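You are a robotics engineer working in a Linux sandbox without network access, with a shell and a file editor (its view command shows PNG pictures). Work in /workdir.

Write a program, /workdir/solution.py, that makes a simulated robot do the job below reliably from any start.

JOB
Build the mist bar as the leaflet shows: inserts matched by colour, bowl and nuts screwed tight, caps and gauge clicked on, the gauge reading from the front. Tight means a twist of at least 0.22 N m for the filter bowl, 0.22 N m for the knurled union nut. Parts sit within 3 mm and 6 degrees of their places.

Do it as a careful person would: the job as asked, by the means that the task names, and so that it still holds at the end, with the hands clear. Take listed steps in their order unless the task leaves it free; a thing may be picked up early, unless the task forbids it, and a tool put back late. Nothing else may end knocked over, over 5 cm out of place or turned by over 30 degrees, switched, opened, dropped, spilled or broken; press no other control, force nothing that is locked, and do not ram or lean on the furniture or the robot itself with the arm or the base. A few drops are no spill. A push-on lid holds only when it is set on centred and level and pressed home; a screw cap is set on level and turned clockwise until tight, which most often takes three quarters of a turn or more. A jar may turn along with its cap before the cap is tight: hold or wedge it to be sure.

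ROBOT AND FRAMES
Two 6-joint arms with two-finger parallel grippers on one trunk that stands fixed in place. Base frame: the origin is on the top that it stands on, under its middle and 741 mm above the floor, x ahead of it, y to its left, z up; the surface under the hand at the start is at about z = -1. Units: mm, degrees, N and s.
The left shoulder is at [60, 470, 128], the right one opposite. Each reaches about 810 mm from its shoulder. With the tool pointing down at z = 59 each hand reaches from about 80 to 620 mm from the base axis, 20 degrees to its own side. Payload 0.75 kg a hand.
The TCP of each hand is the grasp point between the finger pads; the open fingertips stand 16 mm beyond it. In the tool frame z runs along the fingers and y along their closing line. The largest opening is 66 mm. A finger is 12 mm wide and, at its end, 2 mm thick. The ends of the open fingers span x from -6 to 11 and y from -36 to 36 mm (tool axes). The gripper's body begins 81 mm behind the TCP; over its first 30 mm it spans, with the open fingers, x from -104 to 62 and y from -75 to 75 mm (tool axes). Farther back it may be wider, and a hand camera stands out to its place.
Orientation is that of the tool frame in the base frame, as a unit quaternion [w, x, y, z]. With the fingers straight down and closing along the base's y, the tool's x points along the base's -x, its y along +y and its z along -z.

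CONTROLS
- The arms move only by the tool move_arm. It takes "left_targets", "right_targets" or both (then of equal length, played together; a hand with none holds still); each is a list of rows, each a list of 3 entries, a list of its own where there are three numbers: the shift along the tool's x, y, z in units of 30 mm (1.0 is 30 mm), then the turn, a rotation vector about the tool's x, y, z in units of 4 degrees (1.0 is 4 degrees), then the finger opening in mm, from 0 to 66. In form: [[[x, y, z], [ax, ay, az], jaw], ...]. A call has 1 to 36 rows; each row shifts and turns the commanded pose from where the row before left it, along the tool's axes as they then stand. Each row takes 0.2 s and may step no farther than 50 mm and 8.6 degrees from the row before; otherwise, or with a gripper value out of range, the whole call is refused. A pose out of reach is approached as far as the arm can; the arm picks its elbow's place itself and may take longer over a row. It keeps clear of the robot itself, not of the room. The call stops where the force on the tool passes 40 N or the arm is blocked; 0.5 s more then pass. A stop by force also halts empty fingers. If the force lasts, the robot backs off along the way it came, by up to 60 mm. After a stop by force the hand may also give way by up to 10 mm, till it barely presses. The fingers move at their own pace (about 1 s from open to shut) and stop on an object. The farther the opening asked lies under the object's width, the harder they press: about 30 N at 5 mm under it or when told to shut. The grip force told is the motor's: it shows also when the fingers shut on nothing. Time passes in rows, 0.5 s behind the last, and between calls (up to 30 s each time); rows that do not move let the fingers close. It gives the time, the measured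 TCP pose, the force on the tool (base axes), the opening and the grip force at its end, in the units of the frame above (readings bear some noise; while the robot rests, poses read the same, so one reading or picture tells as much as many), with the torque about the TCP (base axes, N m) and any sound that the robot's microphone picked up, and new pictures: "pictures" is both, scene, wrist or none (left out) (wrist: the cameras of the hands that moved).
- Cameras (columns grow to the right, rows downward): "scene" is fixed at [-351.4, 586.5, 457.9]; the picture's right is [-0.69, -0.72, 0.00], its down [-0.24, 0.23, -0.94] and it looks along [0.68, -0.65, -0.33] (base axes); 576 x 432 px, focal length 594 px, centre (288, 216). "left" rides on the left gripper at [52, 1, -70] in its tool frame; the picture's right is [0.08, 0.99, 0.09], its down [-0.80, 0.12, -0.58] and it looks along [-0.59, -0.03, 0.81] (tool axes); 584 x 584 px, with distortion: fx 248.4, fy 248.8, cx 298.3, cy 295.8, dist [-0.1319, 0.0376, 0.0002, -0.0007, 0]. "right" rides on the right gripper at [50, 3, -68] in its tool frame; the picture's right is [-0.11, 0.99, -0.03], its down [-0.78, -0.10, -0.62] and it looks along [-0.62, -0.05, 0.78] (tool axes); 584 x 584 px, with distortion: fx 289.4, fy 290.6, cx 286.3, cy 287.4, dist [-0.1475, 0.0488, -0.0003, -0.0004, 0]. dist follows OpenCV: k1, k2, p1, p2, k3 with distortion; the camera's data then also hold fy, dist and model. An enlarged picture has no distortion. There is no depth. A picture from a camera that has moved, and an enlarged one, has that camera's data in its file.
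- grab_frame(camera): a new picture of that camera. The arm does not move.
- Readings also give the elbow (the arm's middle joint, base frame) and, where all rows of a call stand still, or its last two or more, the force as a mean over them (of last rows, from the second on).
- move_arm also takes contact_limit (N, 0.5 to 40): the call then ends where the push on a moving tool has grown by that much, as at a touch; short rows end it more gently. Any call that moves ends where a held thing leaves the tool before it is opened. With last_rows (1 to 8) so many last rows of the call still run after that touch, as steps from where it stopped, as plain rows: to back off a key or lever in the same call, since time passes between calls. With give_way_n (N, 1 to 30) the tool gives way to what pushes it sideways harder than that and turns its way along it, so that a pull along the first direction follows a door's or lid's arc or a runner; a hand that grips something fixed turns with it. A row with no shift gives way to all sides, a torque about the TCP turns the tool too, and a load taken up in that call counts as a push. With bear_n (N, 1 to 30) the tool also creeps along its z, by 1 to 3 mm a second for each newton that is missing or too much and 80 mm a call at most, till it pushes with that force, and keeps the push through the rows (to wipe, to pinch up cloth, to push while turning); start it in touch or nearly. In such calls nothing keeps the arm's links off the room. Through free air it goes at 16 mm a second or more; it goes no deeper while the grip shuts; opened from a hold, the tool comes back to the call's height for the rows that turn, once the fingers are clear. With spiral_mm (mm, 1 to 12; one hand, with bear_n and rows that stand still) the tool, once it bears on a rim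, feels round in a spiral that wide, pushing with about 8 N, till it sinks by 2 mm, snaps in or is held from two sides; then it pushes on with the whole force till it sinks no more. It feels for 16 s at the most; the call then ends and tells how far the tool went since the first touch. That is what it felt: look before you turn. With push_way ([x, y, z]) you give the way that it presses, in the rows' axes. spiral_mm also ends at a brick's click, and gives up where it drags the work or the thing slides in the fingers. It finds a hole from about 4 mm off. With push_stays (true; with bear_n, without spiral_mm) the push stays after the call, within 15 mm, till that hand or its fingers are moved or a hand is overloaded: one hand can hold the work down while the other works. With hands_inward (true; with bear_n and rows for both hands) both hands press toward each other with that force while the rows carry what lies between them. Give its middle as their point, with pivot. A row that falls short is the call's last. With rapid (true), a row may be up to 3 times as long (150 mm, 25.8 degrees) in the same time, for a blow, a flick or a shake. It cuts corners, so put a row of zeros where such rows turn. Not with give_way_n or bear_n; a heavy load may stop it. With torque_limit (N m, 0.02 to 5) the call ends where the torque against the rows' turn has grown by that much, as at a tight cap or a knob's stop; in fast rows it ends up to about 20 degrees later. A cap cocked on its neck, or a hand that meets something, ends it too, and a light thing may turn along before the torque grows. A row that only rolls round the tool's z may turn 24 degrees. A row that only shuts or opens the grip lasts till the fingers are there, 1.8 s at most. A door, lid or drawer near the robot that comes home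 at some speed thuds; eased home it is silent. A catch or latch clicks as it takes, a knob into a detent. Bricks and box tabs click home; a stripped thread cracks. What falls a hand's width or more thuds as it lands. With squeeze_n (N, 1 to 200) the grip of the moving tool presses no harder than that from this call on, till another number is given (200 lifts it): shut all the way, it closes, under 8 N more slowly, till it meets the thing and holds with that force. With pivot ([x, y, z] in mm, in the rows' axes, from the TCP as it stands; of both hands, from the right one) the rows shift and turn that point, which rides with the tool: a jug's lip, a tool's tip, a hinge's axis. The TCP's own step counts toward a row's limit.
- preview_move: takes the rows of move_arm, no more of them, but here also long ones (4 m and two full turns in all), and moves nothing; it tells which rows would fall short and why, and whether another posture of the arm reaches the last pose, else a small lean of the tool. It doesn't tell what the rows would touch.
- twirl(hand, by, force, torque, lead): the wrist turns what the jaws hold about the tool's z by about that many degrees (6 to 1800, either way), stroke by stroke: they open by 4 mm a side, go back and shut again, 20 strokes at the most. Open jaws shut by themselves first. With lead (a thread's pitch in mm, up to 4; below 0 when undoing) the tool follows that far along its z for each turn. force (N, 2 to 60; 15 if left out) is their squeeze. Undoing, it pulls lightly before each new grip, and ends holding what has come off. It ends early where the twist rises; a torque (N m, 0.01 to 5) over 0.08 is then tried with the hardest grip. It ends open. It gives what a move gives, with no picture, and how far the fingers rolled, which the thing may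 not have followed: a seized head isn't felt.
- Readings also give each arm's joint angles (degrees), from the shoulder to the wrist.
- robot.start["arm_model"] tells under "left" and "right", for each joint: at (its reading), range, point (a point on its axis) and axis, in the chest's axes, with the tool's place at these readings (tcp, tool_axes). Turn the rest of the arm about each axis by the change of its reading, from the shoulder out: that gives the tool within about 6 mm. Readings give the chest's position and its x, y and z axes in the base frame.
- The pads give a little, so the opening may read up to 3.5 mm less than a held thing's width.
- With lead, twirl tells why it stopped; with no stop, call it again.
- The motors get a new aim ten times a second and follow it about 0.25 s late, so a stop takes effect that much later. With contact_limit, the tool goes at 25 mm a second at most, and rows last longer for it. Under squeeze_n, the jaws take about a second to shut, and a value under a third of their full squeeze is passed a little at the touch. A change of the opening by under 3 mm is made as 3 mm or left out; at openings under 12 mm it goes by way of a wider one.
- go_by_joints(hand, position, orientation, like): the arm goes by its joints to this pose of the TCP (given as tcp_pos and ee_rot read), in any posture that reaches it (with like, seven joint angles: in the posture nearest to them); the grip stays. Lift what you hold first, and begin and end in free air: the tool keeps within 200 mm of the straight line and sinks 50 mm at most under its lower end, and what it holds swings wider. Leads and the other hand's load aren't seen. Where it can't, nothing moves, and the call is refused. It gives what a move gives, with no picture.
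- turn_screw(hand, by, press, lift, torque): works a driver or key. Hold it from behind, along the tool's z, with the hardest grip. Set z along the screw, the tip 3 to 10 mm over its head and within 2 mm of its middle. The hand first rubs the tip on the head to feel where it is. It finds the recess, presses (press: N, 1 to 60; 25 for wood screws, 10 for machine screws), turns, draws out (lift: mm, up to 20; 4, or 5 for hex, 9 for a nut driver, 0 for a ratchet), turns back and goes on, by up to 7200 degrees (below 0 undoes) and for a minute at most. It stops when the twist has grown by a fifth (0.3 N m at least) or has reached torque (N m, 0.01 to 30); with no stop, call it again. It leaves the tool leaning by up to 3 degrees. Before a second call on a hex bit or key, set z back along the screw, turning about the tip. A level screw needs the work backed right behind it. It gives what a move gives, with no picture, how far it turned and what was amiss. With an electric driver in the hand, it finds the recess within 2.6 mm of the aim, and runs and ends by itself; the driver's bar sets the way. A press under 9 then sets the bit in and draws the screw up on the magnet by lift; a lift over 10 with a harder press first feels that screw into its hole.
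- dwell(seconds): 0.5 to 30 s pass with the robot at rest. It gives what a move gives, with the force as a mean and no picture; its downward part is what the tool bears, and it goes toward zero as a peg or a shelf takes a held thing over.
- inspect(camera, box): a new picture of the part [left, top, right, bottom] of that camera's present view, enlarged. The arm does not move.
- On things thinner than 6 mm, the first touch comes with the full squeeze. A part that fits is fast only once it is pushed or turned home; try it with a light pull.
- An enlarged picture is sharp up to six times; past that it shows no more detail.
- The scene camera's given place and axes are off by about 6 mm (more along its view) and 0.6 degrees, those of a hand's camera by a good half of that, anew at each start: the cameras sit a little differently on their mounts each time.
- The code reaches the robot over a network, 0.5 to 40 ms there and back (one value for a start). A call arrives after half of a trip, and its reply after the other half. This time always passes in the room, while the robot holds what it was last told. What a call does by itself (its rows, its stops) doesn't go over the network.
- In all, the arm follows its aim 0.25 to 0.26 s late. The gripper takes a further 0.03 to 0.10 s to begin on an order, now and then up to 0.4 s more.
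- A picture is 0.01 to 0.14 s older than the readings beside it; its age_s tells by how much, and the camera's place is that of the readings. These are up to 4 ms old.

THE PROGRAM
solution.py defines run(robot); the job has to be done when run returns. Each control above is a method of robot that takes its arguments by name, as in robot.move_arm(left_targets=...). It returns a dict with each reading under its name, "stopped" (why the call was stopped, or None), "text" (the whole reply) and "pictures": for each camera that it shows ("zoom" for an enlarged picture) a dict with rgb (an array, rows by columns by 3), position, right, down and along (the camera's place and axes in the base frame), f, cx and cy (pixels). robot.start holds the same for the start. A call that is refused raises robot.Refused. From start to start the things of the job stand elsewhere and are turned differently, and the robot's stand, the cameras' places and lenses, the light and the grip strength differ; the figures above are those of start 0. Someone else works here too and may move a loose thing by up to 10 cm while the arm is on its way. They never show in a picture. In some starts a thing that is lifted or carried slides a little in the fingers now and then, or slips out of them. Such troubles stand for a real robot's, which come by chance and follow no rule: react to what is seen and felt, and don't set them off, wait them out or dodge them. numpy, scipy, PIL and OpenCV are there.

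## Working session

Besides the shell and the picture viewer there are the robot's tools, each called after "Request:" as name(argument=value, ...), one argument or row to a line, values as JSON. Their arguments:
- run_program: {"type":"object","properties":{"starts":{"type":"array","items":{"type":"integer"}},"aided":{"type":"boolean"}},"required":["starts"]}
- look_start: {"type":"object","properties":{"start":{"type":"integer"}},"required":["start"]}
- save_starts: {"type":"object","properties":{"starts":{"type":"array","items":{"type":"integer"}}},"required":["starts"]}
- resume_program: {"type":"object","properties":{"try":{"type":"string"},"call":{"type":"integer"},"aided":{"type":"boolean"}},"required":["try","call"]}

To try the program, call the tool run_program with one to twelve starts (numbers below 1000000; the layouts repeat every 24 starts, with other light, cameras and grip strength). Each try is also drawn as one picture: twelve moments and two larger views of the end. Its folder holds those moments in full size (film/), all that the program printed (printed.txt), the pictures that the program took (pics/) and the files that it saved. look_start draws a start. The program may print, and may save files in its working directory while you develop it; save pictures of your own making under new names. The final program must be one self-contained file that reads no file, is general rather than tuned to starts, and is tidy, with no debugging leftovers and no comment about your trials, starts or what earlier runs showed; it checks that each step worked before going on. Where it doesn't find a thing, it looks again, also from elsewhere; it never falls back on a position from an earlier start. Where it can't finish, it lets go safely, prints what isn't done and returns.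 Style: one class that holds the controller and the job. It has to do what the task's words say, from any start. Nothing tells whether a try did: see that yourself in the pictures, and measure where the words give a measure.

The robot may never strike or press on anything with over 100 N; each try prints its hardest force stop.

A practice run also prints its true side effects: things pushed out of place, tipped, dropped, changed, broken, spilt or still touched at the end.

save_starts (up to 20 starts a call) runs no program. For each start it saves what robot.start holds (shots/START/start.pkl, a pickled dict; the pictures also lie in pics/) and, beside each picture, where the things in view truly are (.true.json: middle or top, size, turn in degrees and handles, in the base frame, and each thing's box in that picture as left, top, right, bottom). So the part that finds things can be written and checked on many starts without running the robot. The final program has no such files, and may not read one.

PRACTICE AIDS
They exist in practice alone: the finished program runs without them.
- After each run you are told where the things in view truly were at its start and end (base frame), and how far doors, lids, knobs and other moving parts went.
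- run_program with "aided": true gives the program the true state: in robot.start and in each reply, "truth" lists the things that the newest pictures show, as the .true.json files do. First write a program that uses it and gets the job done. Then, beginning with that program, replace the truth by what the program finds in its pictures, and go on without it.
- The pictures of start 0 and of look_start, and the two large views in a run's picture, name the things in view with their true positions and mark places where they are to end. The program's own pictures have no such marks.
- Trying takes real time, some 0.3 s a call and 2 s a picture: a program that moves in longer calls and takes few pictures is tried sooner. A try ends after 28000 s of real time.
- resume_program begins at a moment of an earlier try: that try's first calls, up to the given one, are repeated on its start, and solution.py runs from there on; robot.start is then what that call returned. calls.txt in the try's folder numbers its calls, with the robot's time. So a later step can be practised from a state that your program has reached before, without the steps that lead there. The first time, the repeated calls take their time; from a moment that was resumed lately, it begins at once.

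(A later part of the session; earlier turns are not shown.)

View /workdir/viz/m.png

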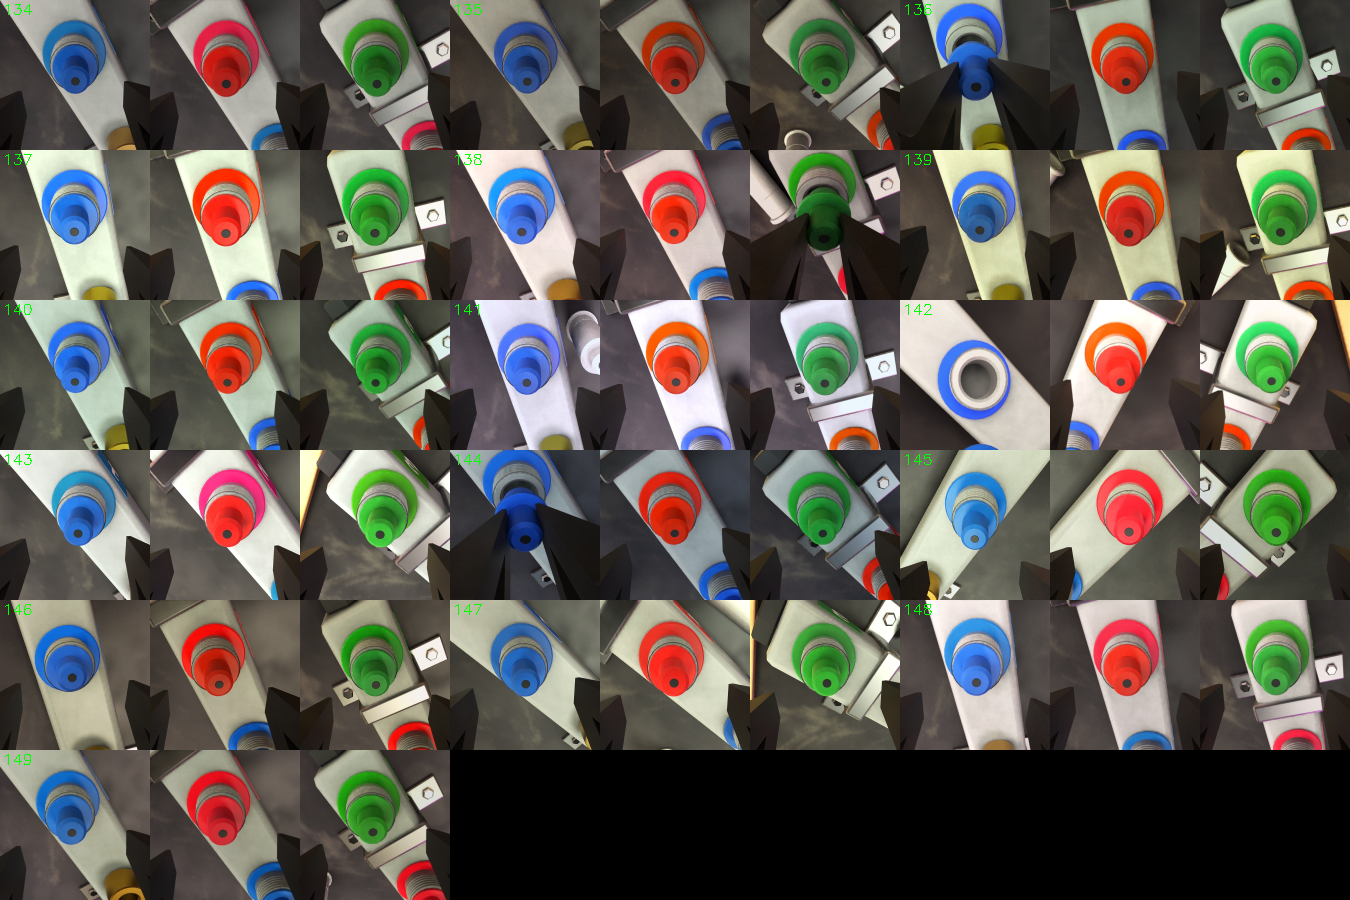

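```bash
cd /workdir && cat src/60_search*
```

```text
    # ------------------------------------------------------------------ finding things

    def on_plan(self, view, image):
        """A view's image laid out on the plan of the bench."""
        lens = np.array([[view.focal, 0, view.centre[0]], [0, view.focal, view.centre[1]], [0, 0, 1]])
        grid = np.array([[CELL, 0, PLAN_CORNER[0]], [0, CELL, PLAN_CORNER[1]], [0, 0, self.table], [0, 0, 1]])
        return cv2.warpPerspective(image, lens @ inverse(view.pose)[:3] @ grid, PLAN_SIZE, None,
                                   cv2.WARP_INVERSE_MAP | cv2.INTER_LINEAR, cv2.BORDER_REPLICATE)

    def lay_out(self, views):
        """Put views on the plan, leaving out the fingers, the far room and the known fixtures."""
        for view in views:
            rows, columns = view.rgb.shape[:2]
            steep = rays(view, np.dstack(np.meshgrid(np.linspace(0, columns, 60), np.linspace(0, rows, 60))))[..., 2]
            view.open = self.free_mask(view) * (cv2.resize(steep, (columns, rows)) < -0.45)
            for points in self.fixtures:
                points = points[carried(inverse(view.pose), points)[:, 2] > 20]
                if len(points):
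                    cv2.fillConvexPoly(view.open, cv2.convexHull(project(view, points).astype(np.int32)), 0)
            blur = 0.4 * CELL * view.focal / (view.pose[2, 3] - self.table)
            view.plan = self.on_plan(view, cv2.GaussianBlur(view.rgb, (0, 0), blur))
            view.covers, view.tones = self.on_plan(view, view.open * 255), {}

    def tone_map(self, views, tone, height, unseen=0.0):
        """For each cell at a height over the bench, how far the views agree that it has a tone."""
        total = np.zeros(PLAN_SIZE[::-1] + (2,), np.float32) + np.float32([90 * unseen, 90])
        for view in views:
            if tone not in view.tones:
                view.tones[tone] = (tone_of(tone, view.plan) * view.covers).astype(np.uint8)
            part = height / (view.pose[2, 3] - self.table)
            lift = np.c_[np.eye(2) * (1 - part), (view.pose[:2, 3] - PLAN_CORNER) / CELL * part]
            weight = np.float32(view.focal / (view.pose[2, 3] - self.table)) ** 2
            total += cv2.warpAffine(cv2.merge([view.tones[tone], view.covers]), lift, PLAN_SIZE) * weight
        return total[..., 0] / total[..., 1]

    def cell_place(self, row, column, height=0.0):
        return np.r_[PLAN_CORNER + CELL * np.array([column, row]), self.table + height]

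    def best_views(self, views, place, count=4):
        """The views that show a place largest."""
        def worth(view):
            pixels = project(view, place + box_corners([-8] * 3, [8] * 3)).round()
            column, row = np.clip(pixels, 0, np.array(view.open.shape[::-1]) - 1).astype(int).T
            return (view.open[row, column].mean() - 0.7) * view.focal / np.linalg.norm(view.pose[:3, 3] - place)
        return sorted([view for view in views if worth(view) > 0], key=worth, reverse=True)[:count]

    def find_bar(self, views):
        """Find the row of three coloured rings, and from it the bar's pose and the size of the kit."""
        rings = []
        for tone in TONES["insert"]:
            answer = cv2.filter2D(self.tone_map(views, tone, 47), -1, stencil("nut", 1.07, 0, 0))
            rings.append([(tone, self.cell_place(*cell)) for cell in peaks(answer, 10, 0.1)])
        best = 0.3
        for trio in product(*rings):
            for (first, a), (second, b), (third, c) in permutations(trio):
                self.scale = np.linalg.norm(c - a) / (NECKS[4][1] - NECKS[2][1])
                if abs(self.scale - 1) > 0.15 or np.linalg.norm((a + c) / 2 - b) > 7:
                    continue
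                heading = about_z(np.arctan2(*(c - a)[1::-1]))
                necks = [Record(kind=kind, tone=tone, parts=[],
                                pose=frame(heading, b + heading[:, 0] * (x - NECKS[3][1]) * self.scale))
                         for (kind, x), tone in zip(NECKS, (None, None, first, second, third))]
                score = self.fit(necks[2:] + necks[:2], views, freedoms((3, 3, 3), (0, 0, 0.02), 0.02), (8, 3, 1.5))
                if score > best:
                    best, self.necks, scale = score, necks, self.scale
        self.scale = scale if self.necks else 1.0
        return bool(self.necks)

    def find_rectangle(self, pale, sizes, yaws, place, distance, face=np.zeros((0, 3))):
        """The pose and size of the rectangle, within some distance of a place, that stands out most on a map,
        and from whose front edge a sloping face would run through most of these points."""
        best, cell, half = Record(score=-np.inf), 4.0, 180
        offsets = (np.arange(2 * half) - half) * cell
        far = np.hypot(*np.meshgrid(offsets, offsets)) > distance
        for yaw in yaws:
            axes = about_z(yaw)[:2, :2]
            sampling = np.c_[axes * cell, place[:2] - PLAN_CORNER - axes.sum(1) * half * cell] / CELL
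            turned = cv2.warpAffine(pale, sampling, (2 * half, 2 * half), flags=cv2.WARP_INVERSE_MAP | cv2.INTER_LINEAR)
            x, y, z = ((face - place) @ about_z(yaw)).T
            feet = np.histogram2d(y - z * LEAFLET_SLOPE, x, np.r_[offsets, half * cell] - cell / 2)[0] / (len(face) + 6)
            for size in sizes:
                cells = (np.array(size) / cell / 2).astype(int) * 2 + 1
                inner, outer = (cv2.boxFilter(turned, -1, tuple(cells + extra), normalize=False) for extra in (0, 8))
                answer = inner / cells.prod() - (outer - inner) / ((cells + 8).prod() - cells.prod()) - 2 * far
                answer += np.roll(cv2.boxFilter(feet, -1, (cells[0], 3), normalize=False), cells[1] // 2, 0)
                row, column = np.unravel_index(answer.argmax(), answer.shape)
                if answer[row, column] > best.score:
                    middle = np.r_[place[:2] + axes @ offsets[[column, row]], self.table]
                    best = Record(score=answer[row, column], pose=frame(about_z(yaw), middle), size=np.array(size))
        return best

    def find_furniture(self, views):
        """Find the leaflet's stand behind the bar and the two boards, and note all that stands fixed."""
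        pale = self.tone_map(views, "pale", 6, unseen=0.5)
        bar = self.necks[2].pose
        yaws = np.arctan2(bar[1, 0], bar[0, 0]) + np.arange(-30, 31, 1.5) * DEG
        sizes = [(width, 0.46 * width) for width in range(364, 490, 16)]
        x, y, z = carried(inverse(bar), self.landmarks).T
        face = self.landmarks[(np.abs(x) < 450) & (y > 60) & (z > 15)]
        stand = self.find_rectangle(pale, sizes, yaws, carried(bar, (0, 330, 0)), 240, face)
        width, depth = stand.size
        ridge = np.array([LEAFLET_SLOPE, 1]) * min(0.64 * width, 295) - (depth / 2, 0)
        section = np.vstack([np.linspace((side * (depth / 2 + 4), 0), ridge, 24) for side in (-1, 1)])
        tent = [(x, y, z) for x in np.linspace(-1, 1, 32) * (width / 2 + 5) for y, z in section]
        self.fixtures = [carried(stand.pose, tent)]
        self.fixtures += [carried(self.necks[0].pose, box_surface(*box, 4) * self.scale) for box in BAR_BOXES]
        self.fixtures += [lathe(ARM_BASE, 10) + arm.shoulder * (1, 1, 0) for arm in self.arms.values()]
        mast = lathe([(22, 110), (26, 500)], 10)
        self.fixtures += [lathe(MAST_BASE, 6), mast - np.outer(mast[:, 2] - 110, (MAST_LEAN, 0, 0))]
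        for size in BOARD_SIZES:
            board = self.find_rectangle(pale, [np.array(size) * self.scale], np.arange(0, 180, 2) * DEG, bar[:3, 3], 560)
            board.corners = carried(board.pose, box_corners(np.r_[-board.size / 2, 0], np.r_[board.size / 2, 0]))
            cv2.fillConvexPoly(pale, cv2.convexHull(((board.corners[:, :2] - PLAN_CORNER) / CELL).astype(np.int32)), 0)
            self.boards.append(board)
        self.on_boards = self.floor(np.dstack([self.cells, self.on_boards])) > self.table

    def floor(self, points, margin=3.0):
        """The height of the bench, or of a board on it, under points."""
        on_board = [(np.abs(carried(inverse(board.pose), points)[..., :2]) < board.size / 2 + margin).all(-1)
                    for board in self.boards]
        return self.table + np.any(on_board, 0) * BOARD_TOP * self.scale

    def resting(self, kind, tone, tilt, yaw, place):
        """A part that rests with its middle over a place."""
        thing = Record(kind=kind, tone=tone, pose=frame(about_z(yaw) @ about_y(tilt)))
        radii, heights = np.array(SHAPES[kind]).T * self.scale
        lowest = (heights * np.cos(tilt) - radii * np.sin(tilt)).min()
        thing.pose[:3, 3] = place - self.middle(thing) * (1, 1, 0) - UP * lowest
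        return thing

    def guesses(self, views, region, kind, tone, tilt):
        """Parts at the places of a region where the views agree on the right tone in the right shape."""
        lying = 0 < tilt < np.pi
        level = self.middle(self.resting(kind, tone, tilt, 0, np.zeros(3)))[2] if tilt else TELLTALE[kind] * self.scale
        best, choices = np.zeros(region.shape), np.zeros(region.shape + (2,))
        for support in np.array([0, BOARD_TOP, HOLDER_TOP][:3 if kind in ("seal", "gauge") else 2]) * self.scale:
            tones = self.tone_map(views, tone, support + level)
            likely = region * (0.6 + 0.4 * (self.on_boards == (support > 0)))
            if (kind, tilt) == ("cap", 0):
                likely *= 0.4 + 2 * self.tone_map(views, "dot", support + 21 * self.scale)
            for yaw in np.arange(0, np.pi, np.pi / 10) if lying else [0]:
                answer = cv2.filter2D(tones, -1, stencil(kind, self.scale, tilt, yaw)) * likely
                choices[answer > best], best = (support, yaw), np.maximum(best, answer)
        turns = 1 if not lying else 2 if kind in ("riser", "screen") else 8
        for cell, extra in product(peaks(best, 5 if tilt else 20 if kind == "cap" else 8, 0.08), range(turns)):
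            support, yaw = choices[cell]
            guess = self.resting(kind, tone, tilt, yaw + extra * 2 * np.pi / turns, self.cell_place(*cell, support))
            guess.likeness = min(0.8, best[cell])
            yield guess

    def overlap(self, a, b):
        """Whether two things claim the same room."""
        for one, another in ((a, b), (b, a)):
            axis = carried(another.pose, np.outer(np.linspace(0.1, 0.9, 5), UP) * self.height(another))
            x, y, z = carried(inverse(one.pose), axis).T
            near = np.hypot(x, y) < self.radius(one) + 0.4 * self.radius(another)
            if np.any(near & (z > -3) & (z < self.height(one) + 3)):
                return True
        return False

    def placed(self, but=None):
        """The necks, and the parts that rest at a known place."""
        held = [arm.load for arm in self.arms.values()] + [but]
        return self.necks + [part for part in self.parts
                             if part.pose is not None and not any(part is other for other in held)]

    @staticmethod
    def resting_freedom(part, shift, yaw, lean=0.0):
        """How a resting part's pose may be off: one that lies may also be turned, and one that stands may lean."""
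        x, y, z = part.pose[:3, 2]
        return freedoms(shift, (0, 0.6 * yaw, yaw) if abs(z) < 0.9 else (lean, lean, 0), axes=about_z(np.arctan2(y, x)))

    def doubt(self, guess):
        """What counts against a guess: that it doesn't stand, and that such a part was missed there before."""
        misses = sum(np.linalg.norm(self.middle(guess) - place) < 15 for kind, place in self.misses if kind == guess.kind)
        return min(0.2, 0.03 * misses ** 2) + 0.06 * (guess.pose[2, 2] < 0.9)

    def weigh(self, views, guess):
        """Fit a guess to the views and note how much it is worth."""
        best = self.best_views(views, self.middle(guess))
        score = self.fit([guess], best, self.resting_freedom(guess, (4, 4, 4), 0.2), (8, 4, 2))
        guess.worth = score + 0.3 * guess.likeness - 0.08 * (len(best) < 2) - self.doubt(guess)
        return guess

    def confirm(self, guess, rivals):
        """Whether a closer picture bears out a doubtful guess, in its own pose or that of a rival at the same place."""
        place = self.middle(guess)
        view = self.look(self.point_at(place, 150, 0, 0), [guess], 16)
        upright = [self.resting(guess.kind, guess.tone, 0, 0, np.r_[place[:2], self.floor(place)] + offset)
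                   for offset in circle(6, 0, np.arange(5) * 72 * DEG)]
        trials = [(other.pose, self.resting_freedom(other, (4, 4, 2), 0.15, 0.01), 8, self.doubt(other))
                  for other in rivals + upright]
        least = self.sure(guess) + (0.14 if guess.kind in PLAIN else 0.02)
        return self.refit(guess, view, trials + self.leaning(guess), least)

    def take_stock(self, views, place, distance):
        """Look around a place in these views for the parts that are missing: first for standing ones, then for any."""
        def missing():
            return {(part.kind, part.tone): part for part in self.parts if part.pose is None}

        def wanted(guess):
            return (guess.kind, guess.tone) in missing() and not any(self.overlap(guess, thing) for thing in self.placed())

        found, region = [], np.linalg.norm(self.cells - place[:2], axis=2) < distance
        region &= np.any([np.linalg.norm(self.cells - arm.shoulder[:2], axis=2) < 730 for arm in self.arms.values()], 0)
        for tilts, looks in ((slice(1), 0), (slice(1, None), 8)):
            found += [self.weigh(views, guess) for kind, tone in missing() for tilt in RESTS[kind][tilts]
                      for guess in self.guesses(views, region, kind, tone, tilt * DEG) if wanted(guess)]
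            for guess in sorted(found, key=lambda guess: -guess.worth):
                if wanted(guess) and looks and 0.28 < guess.worth <= 0.58:
                    rivals = [other for other in found if (other.kind, other.tone) == (guess.kind, guess.tone)
                              and np.linalg.norm(self.middle(other) - self.middle(guess)) < 18]
                    for other in rivals:
                        other.worth = 0
                    guess.worth, looks = float(self.confirm(guess, rivals)), looks - 1
                if wanted(guess) and guess.worth > 0.58:
                    missing()[guess.kind, guess.tone].pose = guess.pose

    def point_at(self, place, distance, lean, sway):
        """Point the nearer hand at a place, from this distance or from as much farther as keeps it clear."""
        arm = min(self.arms.values(), key=lambda arm: np.linalg.norm(arm.shoulder - place))
        x, y, _ = place - arm.shoulder
        lean += np.interp(np.hypot(x, y), (150, 450, 650), (-14, 0, 24))
        rotation = self.outlook(arm, -arm.side * np.arctan2(y, x) / DEG, 0, 0, lean, sway)[:3, :3]
        poses = [frame(rotation, place - rotation @ (10 - 0.15 * back, 0, back)) for back in np.arange(distance, 480, 40)]
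        arm.jaw, obstacles = 66.0, self.obstacles()
        clear = (pose for pose in poses if self.clearance(arm, self.reachable(arm, pose), arm.jaw, obstacles) > 20)
        self.travel(arm, next(clear, poses[-1]))
        return arm

    def look_around(self, place, span):
        """Views of a patch of the bench from three sides."""
        rim = place + circle(span, 20, np.arange(12) * np.pi / 6)
        views = [self.snap(self.point_at(place, 1.8 * span, *slant), rim) for slant in ((0, 20), (18, 0), (0, -20))]
        self.lay_out(views)
        return views

    def survey(self):
        """Picture the bench from above, calibrate the arms and find the bar, the furniture and the parts."""
        for arm in self.arms.values():
            self.swing(arm, [self.reachable(arm, self.raised(self.tool(arm), TRAVEL_HEIGHT)), self.parking(arm)])
        for change in np.array([(0, 0, 0, 0, 0), (8, -25, 30, 3, 0), (-7, -45, -30, 5, 0)]):
            for arm in self.arms.values():
                arm.jaw = 0.0
                for outlook in SURVEY + change:
                    self.swing(arm, [self.reachable(arm, self.outlook(arm, *outlook))])
                    self.survey_views.append(self.snap(arm))
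                self.swing(arm, [self.parking(arm)])
            if self.calibrate() < 1.0:
                levels = self.landmarks[:, 2]
                self.table = float(np.median(levels[np.abs(levels + 4) < 12]))
                self.lay_out(self.survey_views)
                if self.find_bar(self.survey_views):
                    break
        else:
            raise RuntimeError("the bar isn't found")
        self.find_furniture(self.survey_views)
        self.lay_out(self.survey_views)
        views, self.survey_views, self.matches = self.survey_views, [], {}
        for board in self.boards[::-1]:
            views += self.look_around(board.pose[:3, 3], 135)
        self.take_stock(views, self.necks[2].pose[:3, 3], 640)

    def search(self, kind):
        """Look for missing parts of a kind: around where one was seen last, then all over the bench.
        If that fails, like parts may have been mixed up, so the next search is for all that are loose."""
        def missing():
            return any(part.kind == kind and part.pose is None for part in self.parts)

        last = [place * (1, 1, 0) for missed, place in self.misses if missed == kind][-1:]
        ring = [place + offset for place in last for offset in circle(170, 0, np.arange(4) * np.pi / 2)]
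        bench = [carried(self.necks[2].pose, (x, y, 0)) for x in (0, 240, -260, 470, -520) for y in (-130, 130)]
        for place, span in [(place, 135) for place in last] + [(place, 195) for place in ring + bench]:
            if missing():
                self.take_stock(self.look_around(place, span), place, span + 50)
        if missing():
            for part in self.parts:
                if part.kind == kind and part.neck is None and part.pose is not None:
                    self.forget(part)
            raise LookupError(f"the {kind} isn't found")
```

```bash
cd /workdir && cat src/70_plan*
```

```text
    # ------------------------------------------------------------------ keeping clear

    def obstacles(self, but=None):
        """Points on all that stands on the bench."""
        return np.vstack(self.fixtures + [carried(thing.pose, skin(thing.kind) * self.scale) for thing in self.placed(but)])

    def clearance(self, arm, q, jaw, obstacles, loaded=False):
        """How far the hand, the forearm and perhaps the load keep from obstacles and the bench, beyond a margin."""
        tool, joints, _ = arm_chain(arm.shoulder, q + self.joint_error(arm, q))
        local = (obstacles - tool[:3, 3]) @ tool[:3, :3]
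        body = local[(local[:, 2] < -30) & (np.abs(local[:, 1]) < 120)]
        near = local[(local[:, 2] < 110) & (np.abs(local[:, 0]) < 80) & (np.abs(local[:, 1]) < 100)]
        gaps = [np.maximum(low - body, body - high).max(1) - 5 for low, high in HAND_BOXES]
        x, y, z = near[:, 0], np.abs(near[:, 1]) - jaw / 2, near[:, 2]
        levels, *faces = np.array(FINGER[::-1]).T
        back, front, inner, outer = (np.interp(z, levels, face) for face in faces)
        gaps.append(np.max([back - x, x - front, inner - y, y - outer, z - 16, -80 - z], 0) - 2.5)
        high = obstacles[obstacles[:, 2] > min(joints[2:4, 2]) - 90] - joints[2]
        forearm = unit(joints[3] - joints[2])
        gaps.append(np.linalg.norm(high - np.outer(np.clip(high @ forearm, 0, FOREARM), forearm), axis=1) - 45)
        outlines = [(finger_corners(jaw, 1), 0), (finger_corners(jaw, -1), 0), (HAND_CORNERS, 6)]
        if loaded and arm.load:
            x, y, z = carried(inverse(arm.grip), near).T
            gaps.append(np.max([np.hypot(x, y) - self.radius(arm.load), -z, z - self.height(arm.load)], 0) - 2.5)
            outlines.append((carried(arm.grip, skin(arm.load.kind) * self.scale), HOLDER_TOP - BOARD_TOP))
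        for corners, margin in outlines:
            corners = carried(tool, corners.reshape(-1, 3))
            gaps.append(corners[:, 2] - self.floor(corners) - margin)
        return np.concatenate(gaps + [[30.0]]).min()

    @staticmethod
    def raised(pose, height):
        return shifted(pose, UP * max(0.0, height - pose[2, 3]))

    def reachable(self, arm, pose):
        """Motor angles for a pose, drawn in toward the shoulder and leaned as far as the arm needs."""
        inward = unit((arm.shoulder - pose[:3, 3]) * (1, 1, 0))
        for drawn in range(0, 400, 8):
            q = self.motors_for(arm, shifted(pose, inward * drawn))
            if q[2] > JOINT_LOW[2]:
                break
        return np.clip(q, JOINT_LOW, JOINT_HIGH)

    def parking(self, arm):
        return self.reachable(arm, self.outlook(arm, 0, 260, 0, 0, 0))

    def route_room(self, arm, route, obstacles):
        """The least room along a route, where more is asked the farther the tool is from both of its ends."""
        corners = [arm.aim] + route
        path = np.vstack([np.linspace(a, b, int(np.abs((b - a) * (1, 1, 1, 1, 1, 0.3)).max() / (2.5 * DEG)) + 2)
                          for a, b in zip(corners[:-1], corners[1:])])
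        places = np.array([arm_chain(arm.shoulder, q)[0][:3, 3] for q in path])
        asked = np.clip(0.3 * np.linalg.norm(places[:, None] - places[[0, -1]], axis=2).min(1), 0, 22)
        jaw = max(self.opening(arm), arm.jaw)
        room = np.array([self.clearance(arm, q, jaw, obstacles, loaded=True) for q in path]) - asked
        return room.min() - min(room[0], room[-1], 6)

    def route_to(self, arm, end):
        """Swing to motor angles by the lowest route that keeps clear."""
        obstacles, best = self.obstacles(), (-np.inf, None)
        ends = self.tool(arm), self.tool_at(arm, end)
        for height in (0, 150, 195, 240, 290, 350, 400):
            route = [self.reachable(arm, self.raised(pose, height)) for pose in ends if pose[2, 3] < height] + [end]
            room = self.route_room(arm, route, obstacles)
            if room > best[0] + 0.5:
                best = room, route
            if room > -1:
                break
        self.swing(arm, best[1], np.interp(np.linalg.norm((ends[1] - ends[0])[:3, 3]), (50, 150), (15, 40)))

    def park(self, arm):
        if np.abs(self.joints(arm) - self.parking(arm)).max() > 8 * DEG:
            self.route_to(arm, self.parking(arm))

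    def travel(self, arm, goal):
        """Bring one hand to a pose, or as near as it gets, with the other one out of the way."""
        self.park(self.other(arm))
        self.route_to(arm, self.reachable(arm, goal))

    # ------------------------------------------------------------------ choosing grips

    def width(self, part):
        return HANDLING[part.kind].width * self.scale

    def grip_on(self, part, tilt, spin):
        """A part's pose in the tool frame, with the hand tilted against its axis and spun about it."""
        how, rotation = HANDLING[part.kind], about_y(np.pi + tilt * DEG)
        depth = 8 if part.kind == "bowl" else 12 if abs(tilt) < 30 else 13.5
        origin = (PINCH[0], 0, depth) - rotation @ (0, how.aside, how.pinch) * self.scale
        return frame(rotation @ about_z(-spin), origin)

    def holding(self, part, tilt, spin):
        """The tool pose for such a grip on a part where it is."""
        return part.pose @ inverse(self.grip_on(part, tilt, spin))

    @staticmethod
    def backed(tool, distance):
        """A tool pose drawn back upward, square to the fingers' closing line."""
        return shifted(tool, unit(UP - tool[:3, 1] * tool[2, 1]) * distance)

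    def awkwardness(self, arm, tool, jaw, rise, obstacles):
        """A cost for coming down to a tool pose from some way above it: for little room, and for joints near their ends."""
        if tool[2, 2] > -0.45 or abs(tool[2, 1]) > 0.55:
            return np.inf
        ends = [self.motors_for(arm, self.backed(tool, back)) for back in (0, rise)]
        slack = min(np.minimum(q - JOINT_LOW, JOINT_HIGH - q).min() for q in ends) / DEG
        room = np.inf
        for q in np.linspace(*ends, int(rise / 30) + 2) if slack > 0 else ():
            room = min(room, self.clearance(arm, q, jaw, obstacles))
            if room < -1.5:
                break
        if slack <= 0 or room < -1.5:
            return np.inf
        return (np.interp(room, (-1.5, 0, 2, 10), (25, 6, 2, 0)) + np.interp(slack, (0, 5, 20), (8, 3, 0))
                + 15 * abs(tool[2, 1]) + abs(ends[0][3]) + 0.2 * abs(ends[0][5]) + self.hindrance(arm, tool))

    def hindrance(self, arm, tool):
        """A cost for a pose that the arm may not get to: close to its own base, or like one where it was held up."""
        base = carried(inverse(tool), np.r_[arm.shoulder[:2], 30])
        gap = min(np.linalg.norm(base - np.clip(base, *box)) for box in HAND_BOXES + [FINGERS_BOX])
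        alike = [np.linalg.norm((pose - tool)[:3, 3]) < 20 and np.linalg.norm((pose - tool)[:3, :3]) < 0.6
                 for pose in self.holdups]
        return np.interp(gap, (100, 125, 160), (50, 12, 0)) + 60 * sum(alike)

    def spin_costs(self, arm, part, pose, tilt, rise):
        """The awkwardness of holding a part at a pose, for each of the spins."""
        obstacles = self.obstacles(but=part)
        away = np.linalg.norm(obstacles[:, :2] - pose[:2, 3], axis=1)
        obstacles = obstacles[away < 130 + 1.3 * obstacles[:, 2] + abs(tilt)]
        tools = [pose @ inverse(self.grip_on(part, tilt, spin)) for spin in SPINS]
        return np.array([self.awkwardness(arm, tool, self.width(part) + 8, rise, obstacles) for tool in tools])

    def seat_of(self, part, neck):
        """A part's pose when it has been set on its neck."""
        return neck.pose @ frame(about_z(NEEDLE), UP * HANDLING[part.kind].seat * self.scale)

    def free_spots(self, part):
        """Bare places on the bench where a part can be set down: in easy reach of either arm, and of both."""
        obstacles, shoulders = self.obstacles(but=part), np.array([arm.shoulder[:2] for arm in self.arms.values()])
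        spots = np.array(list(product(np.arange(-100, 620, 12.0), np.arange(-480, 481, 12.0), [self.table])))
        bench = Delaunay(np.vstack([obstacles[obstacles[:, 2] < 5], *[board.corners for board in self.boards]])[:, :2])
        spots = spots[(bench.find_simplex(spots[:, :2]) >= 0) & (self.floor(spots, self.radius(part) + 20) <= self.table)]
        room = cKDTree(obstacles[:, :2]).query(spots[:, :2])[0] - self.radius(part)
        costs = np.interp(room, (10, 25, 70), (500, 40, 0)) + 0.04 * np.linalg.norm(spots - part.pose[:3, 3], axis=1)
        strain = np.interp(np.linalg.norm(spots[:, None, :2] - shoulders, axis=2), (150, 330, 450, 560, 900),
                           (60, 0, 0, 25, 400))
        chosen = []
        for reach in 2 * [*strain.T, strain.sum(1)]:
            chosen.append(spots[np.argmin(costs + reach)])
            costs += 30 * (np.linalg.norm(spots - chosen[-1], axis=1) < 70)
        return chosen

    def cheapest_move(self, part, poses, tilts, rise):
        """The first move on the cheapest way of a part from the first of these poses to the last, by way of the others."""
        rises = [30] * (len(poses) - 1) + [rise]
        costs, moves = np.full((len(poses), len(poses)), np.inf), {}
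        for arm, tilt in product(self.arms.values(), tilts):
            spins = [self.spin_costs(arm, part, pose, tilt, up) for pose, up in zip(poses, rises)
                     if pose is not poses[-1] or tilt in FITTING_TILTS]
            for (i, take), (j, give) in permutations(enumerate(spins), 2):
                last = j == len(poses) - 1
                keyed = part.kind == "gauge" and (last or poses[i][2, 2] > 0.9)
                a, b = [(take + give).argmin()] * 2 if keyed else (take.argmin(), give.argmin())
                cost = 25 + take[a] + give[b] + 0.4 * min(abs(tilt), 25)
                if cost < costs[i, j]:
                    costs[i, j] = cost
                    moves[i, j] = Record(arm=arm, grip=self.grip_on(part, tilt, SPINS[a]), last=last,
                                         goal=poses[j] @ frame(about_z(SPINS[b] - SPINS[a])))
        totals, onward = dijkstra(np.where(np.isfinite(costs), costs, 0).T.copy(), indices=len(poses) - 1,
                                  return_predecessors=True)
        return totals[0], moves.get((0, onward[0]))

    def plan_move(self, part, neck):
        """The next move of a part toward its neck: straight there if a hand can, else to a better pose on the bench."""
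        how, seat = HANDLING[part.kind], self.seat_of(part, neck)
        if part.kind in RELEASE:
            seat = self.at_level(neck, RELEASE[part.kind] + 3)
        rise = neck.pose[2, 3] + how.meets[0] * self.scale + 14 - seat[2, 3]
        for tilts, enough in (([0], 36), (FITTING_TILTS, 56)):
            cost, move = self.cheapest_move(part, [part.pose, seat], tilts, rise)
            if cost < enough:
                return move
        spots = self.free_spots(part)
        standing = [self.resting(part.kind, part.tone, 0, 2.0 * k, spot) for k, spot in enumerate(spots)]
        lying = [self.resting(part.kind, part.tone, tilt * DEG, np.arctan2(*(arm.shoulder - spot)[1::-1]) + yaw, spot)
                 for tilt in RESTS[part.kind][1:2] for arm, spot in zip(self.arms.values(), spots)
                 for yaw in (2.2, np.pi, -2.2)]
        upright = part.pose[2, 2] > 0.95
        for rests, tilts, enough in ((standing, FITTING_TILTS + ([] if upright else TURNING_TILTS[:6]), 95),
                                     (standing + lying, FITTING_TILTS + TURNING_TILTS, np.inf)):
            cost, move = self.cheapest_move(part, [part.pose] + [rest.pose for rest in rests] + [seat], tilts, rise)
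            if cost < enough:
                return move
        self.lose(part, "can't be taken where it was seen")

    def plan_strokes(self, part, present):
        """The arm, the tilt, and the first and last spin of the longest clockwise stroke that keeps clear."""
        best = Record(worth=0)
        for tilt, arm in product(FITTING_TILTS, (present, self.other(present))):
            if best.worth > 17 - 0.7 * abs(tilt):
                break
            costs = self.spin_costs(arm, part, part.pose, tilt, 20)
            rolls = [self.motors_for(arm, part.pose @ inverse(self.grip_on(part, tilt, spin)))[5] for spin in SPINS]
            for first, length in product(range(len(SPINS)), range(3, 25)):
                run = first - np.arange(length + 1)
                worth = (min(length, 9) + 0.3 * length + 10) - 0.7 * abs(tilt) - costs[run].max()
                if worth > best.worth and np.abs(np.diff(np.take(rolls, run))).max() < 1:
                    best = Record(worth=worth, arm=arm, tilt=tilt, spins=SPINS[first] - np.array([0, length * SPINS[1]]))
        if not best.worth:
            raise RuntimeError(f"no hand has room to turn the {part.kind}")
        return best.arm, best.tilt, best.spins
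```

```bash
cd /workdir; grep -h "  ! " runs/0[3-7]*/out.txt | grep -v DROP | sed 's/^[0-9]* *! //' | sed 's/[0-9.]\+/N/g' | cut -c1-70 | sort | uniq -c | sort -rn | head -20; grep -H "is tight at" runs/0[4-7]*/printed.txt | awk '{print $2,$6,$1}' | sort -k1,1 -k2,2nr | awk '{c[$1]++; if(c[$1]<=8) print}'; grep -h tighten runs/066*/out.txt | cut -c1-230 | head -40
```

```text
    179 None snap
     42 stopped in row N (right hand): the torque grew by the amount asked; th
     32 None thud
     26 stopped in row N (left hand): the torque grew by the amount asked; the
      8 stopped in row N (left hand): the force on the tool passed its limit a
      7 stopped in row N (right hand): the force on the tool passed its limit 
      7 stopped in row N (left hand): the held thing left the tool; the comman
      1 stopped in row N (right hand): the held thing left the tool; the comma
      1 None thud, thud
      1 None pop
bowl 0.94 runs/077_start147/printed.txt:A
bowl 0.91 runs/059_start104/printed.txt:A
bowl 0.88 runs/074_start138/printed.txt:A
bowl 0.87 runs/074_start136/printed.txt:A
bowl 0.86 runs/066_start116/printed.txt:A
bowl 0.86 runs/066_start118/printed.txt:A
bowl 0.85 runs/059_start106/printed.txt:A
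bowl 0.84 runs/059_start101/printed.txt:A
nut 0.79 runs/077_start148/printed.txt:A
nut 0.53 runs/077_start144/printed.txt:A
nut 0.52 runs/059_start104/printed.txt:A
nut 0.50 runs/059_start102/printed.txt:A
nut 0.49 runs/059_start101/printed.txt:A
nut 0.49 runs/066_start117/printed.txt:A
nut 0.49 runs/066_start119/printed.txt:A
nut 0.49 runs/074_start135/printed.txt:A
307   tighten 35/0.13 47/0.14 59/0.07 71/0.11 83/0.12 95/0.05 107/0.08 119/0.09 131/0.07 143/0.10 154/0.14 167/0.13 178/0.18 187/0.96 drift 1.8 o 40.3>40.6 drag 0.10
659   tighten 0/-0.09 11/0.12 24/0.04 36/0.09 47/0.03 59/0.11 70/0.36 72/0.30 74/0.37 76/0.39 77/0.44 79/0.48 drift 2.0 o 28.3>28.3 drag 0.07
803   tighten 0/-0.00 11/0.12 24/0.01 35/0.08 47/0.03 59/0.10 70/0.42 72/0.39 74/0.42 76/0.44 78/0.50 drift 0.9 o 28.6>28.6 drag 0.07
961   tighten 23/0.09 35/0.06 47/0.06 59/0.06 71/0.22 72/0.18 74/0.22 76/0.26 79/0.23 80/0.21 82/0.27 85/0.15 86/0.16 89/0.12 drift 0.8 o 29.7>29.1 drag 0.06
975   tighten 0/-0.02 11/0.31 13/0.20 15/0.24 17/0.20 19/0.14 21/0.09 23/-0.02 25/0.19 27/0.33 29/0.41 30/0.52 drift 1.1 o 29.4>28.6 drag 0.06
314   tighten 0/-0.00 11/0.05 24/0.09 36/0.06 48/0.07 59/0.06 71/0.05 83/0.09 95/0.09 107/0.10 119/0.08 131/0.08 142/0.33 143/0.50 drift 0.7 o 42.3>42.3 drag 0.08
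703   tighten 0/0.03 10/0.40 12/0.37 14/0.32 17/0.22 19/0.29 21/0.22 23/0.21 25/0.21 28/0.06 29/0.19 30/0.27 32/0.31 34/0.45 drift 1.1 o 30.6>29.4 drag 0.07
940   tighten 50/0.39 52/0.35 54/0.28 56/0.25 59/0.22 61/0.20 62/0.23 65/0.06 67/0.06 68/0.22 70/0.32 72/0.42 73/0.41 75/0.55 drift 1.4 o 30.9>29.7 drag 0.07
1138   tighten 0/-0.03 11/0.15 24/0.07 34/0.34 36/0.32 38/0.38 40/0.47 drift 0.5 o 29.7>29.7 drag 0.06
295   tighten 36/0.12 48/0.03 60/0.06 71/0.09 83/0.05 95/-0.01 107/0.07 119/0.11 131/0.14 143/0.12 155/0.14 167/0.09 178/0.12 187/0.93 drift 2.5 o 39.7>39.8 drag 0.07
643   tighten 0/-0.05 12/-0.00 23/0.07 35/0.05 47/0.07 59/0.07 71/0.03 83/0.13 94/0.35 96/0.27 98/0.32 100/0.42 102/0.39 104/0.44 drift 0.8 o 28.3>28.1 drag 0.06
807   tighten 51/0.27 52/0.24 54/0.28 56/0.30 58/0.31 60/0.30 62/0.24 64/0.21 66/0.18 69/0.13 71/0.14 72/0.25 74/0.35 75/0.45 drift 1.0 o 29.1>28.1 drag 0.05
948   tighten 0/0.07 11/0.09 23/0.05 36/0.04 47/0.13 58/0.41 60/0.50 drift 0.9 o 28.2>28.2 drag 0.06
320   tighten 48/0.11 59/0.09 71/0.11 83/0.13 95/0.07 107/0.07 119/0.04 131/0.06 143/0.08 155/0.07 167/0.09 179/0.09 191/0.13 201/0.59 drift 2.0 o 45.6>45.6 drag 0.08
649   tighten 48/0.11 60/0.13 72/0.04 83/0.07 96/0.06 107/-0.00 119/0.05 131/0.02 143/0.21 144/0.28 146/0.28 148/0.33 150/0.43 152/0.48 drift 0.5 o 32.4>32.1 drag 0.07
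800   tighten 0/0.00 11/0.09 24/0.06 35/0.08 47/0.02 59/0.11 71/0.18 81/0.57 drift 1.0 o 33.5>32.1 drag 0.08
946   tighten 0/-0.01 11/0.05 24/0.06 35/0.11 47/0.03 59/0.08 70/0.41 72/0.37 73/0.54 drift 0.3 o 33.2>33.2 drag 0.07
324   tighten 0/-0.03 11/0.30 12/0.46 drift 0.9 o 42.2>42.2 drag 0.08
679   tighten 24/0.05 36/0.09 48/0.07 60/0.06 72/0.07 84/0.06 96/0.07 107/0.06 119/0.02 131/0.09 143/0.11 154/0.39 156/0.42 157/0.48 drift 0.7 o 30.0>29.6 drag 0.08
878   tighten 0/-0.09 11/0.16 23/0.13 34/0.39 36/0.34 38/0.34 39/0.47 drift 0.8 o 29.6>29.6 drag 0.06
1069   tighten 0/-0.06 11/0.09 24/0.03 35/0.05 47/0.06 59/0.26 61/0.39 62/0.32 64/0.38 66/0.29 68/0.51 drift 0.6 o 30.0>29.6 drag 0.07
364   tighten 0/0.03 12/0.09 22/0.60 drift 0.6 o 44.9>44.9 drag 0.09
770   tighten 12/0.09 25/0.09 38/0.07 50/0.26 52/0.30 55/0.16 57/0.20 59/0.18 61/0.15 64/0.15 66/0.32 67/0.36 69/0.41 71/0.46 drift 2.2 o 32.4>31.3 drag 0.05
1011   tighten 26/0.40 28/0.40 30/0.39 32/0.41 34/0.34 36/0.36 38/0.31 41/0.24 43/0.27 45/0.23 47/0.15 49/0.13 50/0.33 52/0.49 drift 1.4 o 32.9>31.3 drag 0.08
1188   tighten 128/0.44 130/0.44 132/0.43 133/0.42 136/0.39 138/0.39 140/0.35 142/0.35 144/0.28 146/0.25 149/0.18 151/0.14 152/0.37 153/0.46 drift 1.4 o 32.7>31.5 drag 0.08
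340   tighten 0/-0.05 11/0.34 13/0.25 15/0.17 17/0.30 18/0.37 20/0.52 drift 2.5 o 41.1>40.1 drag 0.09
692   tighten 0/-0.04 12/0.07 24/0.03 36/0.00 47/0.17 58/0.38 60/0.46 drift 1.0 o 28.6>28.6 drag 0.07
855   tighten 0/-0.07 11/0.08 23/0.08 34/0.25 36/0.23 38/0.39 40/0.35 42/0.36 44/0.44 drift 0.5 o 28.9>28.9 drag 0.05
1019   tighten 0/-0.04 11/0.09 24/0.07 35/0.18 37/0.18 39/0.19 41/0.08 52/0.32 54/0.40 56/0.34 57/0.46 drift 0.8 o 29.2>28.2 drag 0.06
```

```bash
cd /workdir && for r in 077_start147 077_start148; do echo $r; awk '$4=="inspect"{ if($1-p>55) print p, $1; p=$1}' runs/$r/calls.txt | tr '\n' ';'; echo; done; cat > solution.py <<'EOF'
def run(robot):
    s=robot.start
    h=min(('left','right'),key=lambda h:s[h+'_tcp_pos'][2])
    print(h,'heard',s.get('heard'),'torque',s[h+'_wrist_torque'],'opening',s[h+'_opening'],'grip',s[h+'_gripper_force'])
    out=[]
    for k in range(8):
        r=robot.move_arm(**{h+'_targets':[[[0,0,0],[0,0,0.5],0]]})
        out.append(f"{r[h+'_wrist_torque'][2]}/{r.get('heard')}")
    print(' '.join(out))
    robot.move_arm(**{h+'_targets':[[[0,0,0],[0,0,0],s[h+'_opening']+10]]*3})
EOF
```

```text
077_start147
229 368;635 759;801 958;1008 1130;
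077_start148
193 294;556 654;702 792;842 928;
```

Request:
resume_program(
  try="077_start147",
  call=364,
)

```text
start 147: the program ran to its end; ended at 532 s after 9 calls; force stops 0; side effects: the hand isn't clear of mb bowl; picture: runs/078_start147/film.png
truly, at the start (base frame, mm): filter seal middle [205.0, 285.0, 15.0], turned -132.0 degrees; filter screen middle [416.0, 227.0, 22.0], turned 12.0 degrees; flow insert middle [346.0, -413.0, 15.0], turned 35.0 degrees; riser tube middle [351.0, -81.0, 27.0], turned 106.0 degrees; flow insert middle [289.0, -304.0, 15.0], turned -118.0 degrees; riser tube middle [243.0, -147.0, 0.0], turned 20.0 degrees; flow insert middle [318.0, -359.0, 15.0], turned -82.0 degrees; riser tube middle [304.0, -562.0, 27.0], turned 3.0 degrees; filter bowl middle [307.0, 264.0, 26.0], turned -19.0 degrees; pressure gauge middle [304.0, 93.0, 10.0], turned 78.0 degrees; knurled union nut middle [401.0, -252.0, 11.0], turned -157.0 degrees; mist cap middle [345.0, -277.0, 12.0], turned -165.0 degrees; knurled union nut middle [434.0, -313.0, 11.0], turned 150.0 degrees; mist cap middle [372.0, -341.0, 12.0], turned -91.0 degrees; knurled union nut middle [447.0, -364.0, 11.0], turned 102.0 degrees; mist cap middle [387.0, -397.0, 12.0], turned -63.0 degrees
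truly, at the end (base frame, mm): filter seal middle [251.0, 40.0, 46.0], turned -141.0 degrees; filter screen middle [251.0, 40.0, 73.0], turned -25.0 degrees; flow insert middle [346.0, -413.0, 15.0], turned 35.0 degrees; riser tube middle [351.0, -81.0, 27.0], turned 106.0 degrees; flow insert middle [289.0, -304.0, 15.0], turned -118.0 degrees; riser tube middle [243.0, -147.0, 0.0], turned 20.0 degrees; flow insert middle [318.0, -359.0, 15.0], turned -82.0 degrees; riser tube middle [304.0, -562.0, 27.0], turned 3.0 degrees; filter bowl middle [251.0, 40.0, 82.0], turned -158.0 degrees; pressure gauge middle [304.0, 93.0, 10.0], turned 78.0 degrees; knurled union nut middle [401.0, -252.0, 11.0], turned -157.0 degrees; mist cap middle [345.0, -277.0, 12.0], turned -165.0 degrees; knurled union nut middle [434.0, -313.0, 11.0], turned 150.0 degrees; mist cap middle [372.0, -341.0, 12.0], turned -91.0 degrees; knurled union nut middle [447.0, -364.0, 11.0], turned 102.0 degrees; mist cap middle [387.0, -397.0, 12.0], turned -63.0 degrees
left heard None torque [0.41, 0.0, 1.01] opening 43.9 grip 29.2
1.07/None 0.86/None 0.84/None 0.81/None 0.86/None 0.87/None 0.82/None 0.64/None
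```

Request:
resume_program(
  try="077_start148",
  call=924,
)

```text
start 148: the program ran to its end; ended at 1170 s after 9 calls; force stops 0; side effects: the hand isn't clear of mb insert green; picture: runs/079_start148/film.png
truly, at the start (base frame, mm): filter seal middle [295.0, 348.0, 23.0], turned 70.0 degrees; filter screen middle [403.0, 74.0, 29.0], turned 36.0 degrees; flow insert middle [205.0, -375.0, 23.0], turned 52.0 degrees; riser tube middle [172.0, 11.0, 34.0], turned 139.0 degrees; flow insert middle [188.0, -248.0, 23.0], turned -51.0 degrees; riser tube middle [155.0, 99.0, 34.0], turned 103.0 degrees; flow insert middle [196.0, -312.0, 23.0], turned 98.0 degrees; riser tube middle [429.0, -363.0, 34.0], turned -172.0 degrees; filter bowl middle [386.0, 396.0, 40.0], turned 147.0 degrees; pressure gauge middle [340.0, 146.0, 17.0], turned -14.0 degrees; knurled union nut middle [313.0, -241.0, 18.0], turned 68.0 degrees; mist cap middle [261.0, -229.0, 19.0], turned -62.0 degrees; knurled union nut middle [329.0, -294.0, 18.0], turned 60.0 degrees; mist cap middle [261.0, -302.0, 19.0], turned -4.0 degrees; knurled union nut middle [310.0, -352.0, 18.0], turned 96.0 degrees; mist cap middle [272.0, -371.0, 19.0], turned -135.0 degrees
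truly, at the end (base frame, mm): filter seal middle [289.0, 130.0, 55.0], turned 40.0 degrees; filter screen middle [289.0, 130.0, 83.0], turned 31.0 degrees; riser tube middle [255.0, -72.0, 105.0], turned 81.0 degrees; flow insert middle [255.0, -72.0, 68.0], turned -49.0 degrees; riser tube middle [266.0, -7.0, 105.0], turned 113.0 degrees; riser tube middle [244.0, -137.0, 105.0], turned -111.0 degrees; filter bowl middle [289.0, 130.0, 91.0], turned -106.0 degrees; pressure gauge middle [340.0, 146.0, 17.0], turned -14.0 degrees; knurled union nut middle [256.0, -72.0, 66.0], turned 42.0 degrees; mist cap middle [261.0, -229.0, 19.0], turned -62.0 degrees; knurled union nut middle [266.0, -7.0, 66.0], turned 62.0 degrees; mist cap middle [261.0, -302.0, 19.0], turned -4.0 degrees; knurled union nut middle [245.0, -137.0, 66.0], turned 75.0 degrees; outlet parts board middle [286.0, -299.0, 8.0], turned -82.0 degrees; leaflet middle [607.0, -91.0, 127.0], turned -99.0 degrees; filter parts board middle [354.0, 328.0, 13.0], turned -65.0 degrees
right heard None torque [-0.04, 0.28, 0.82] opening 32.7 grip 33.0
0.8/None 0.88/None 0.85/None 0.85/None 0.35/None 0.31/None 0.32/None 0.26/None
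```

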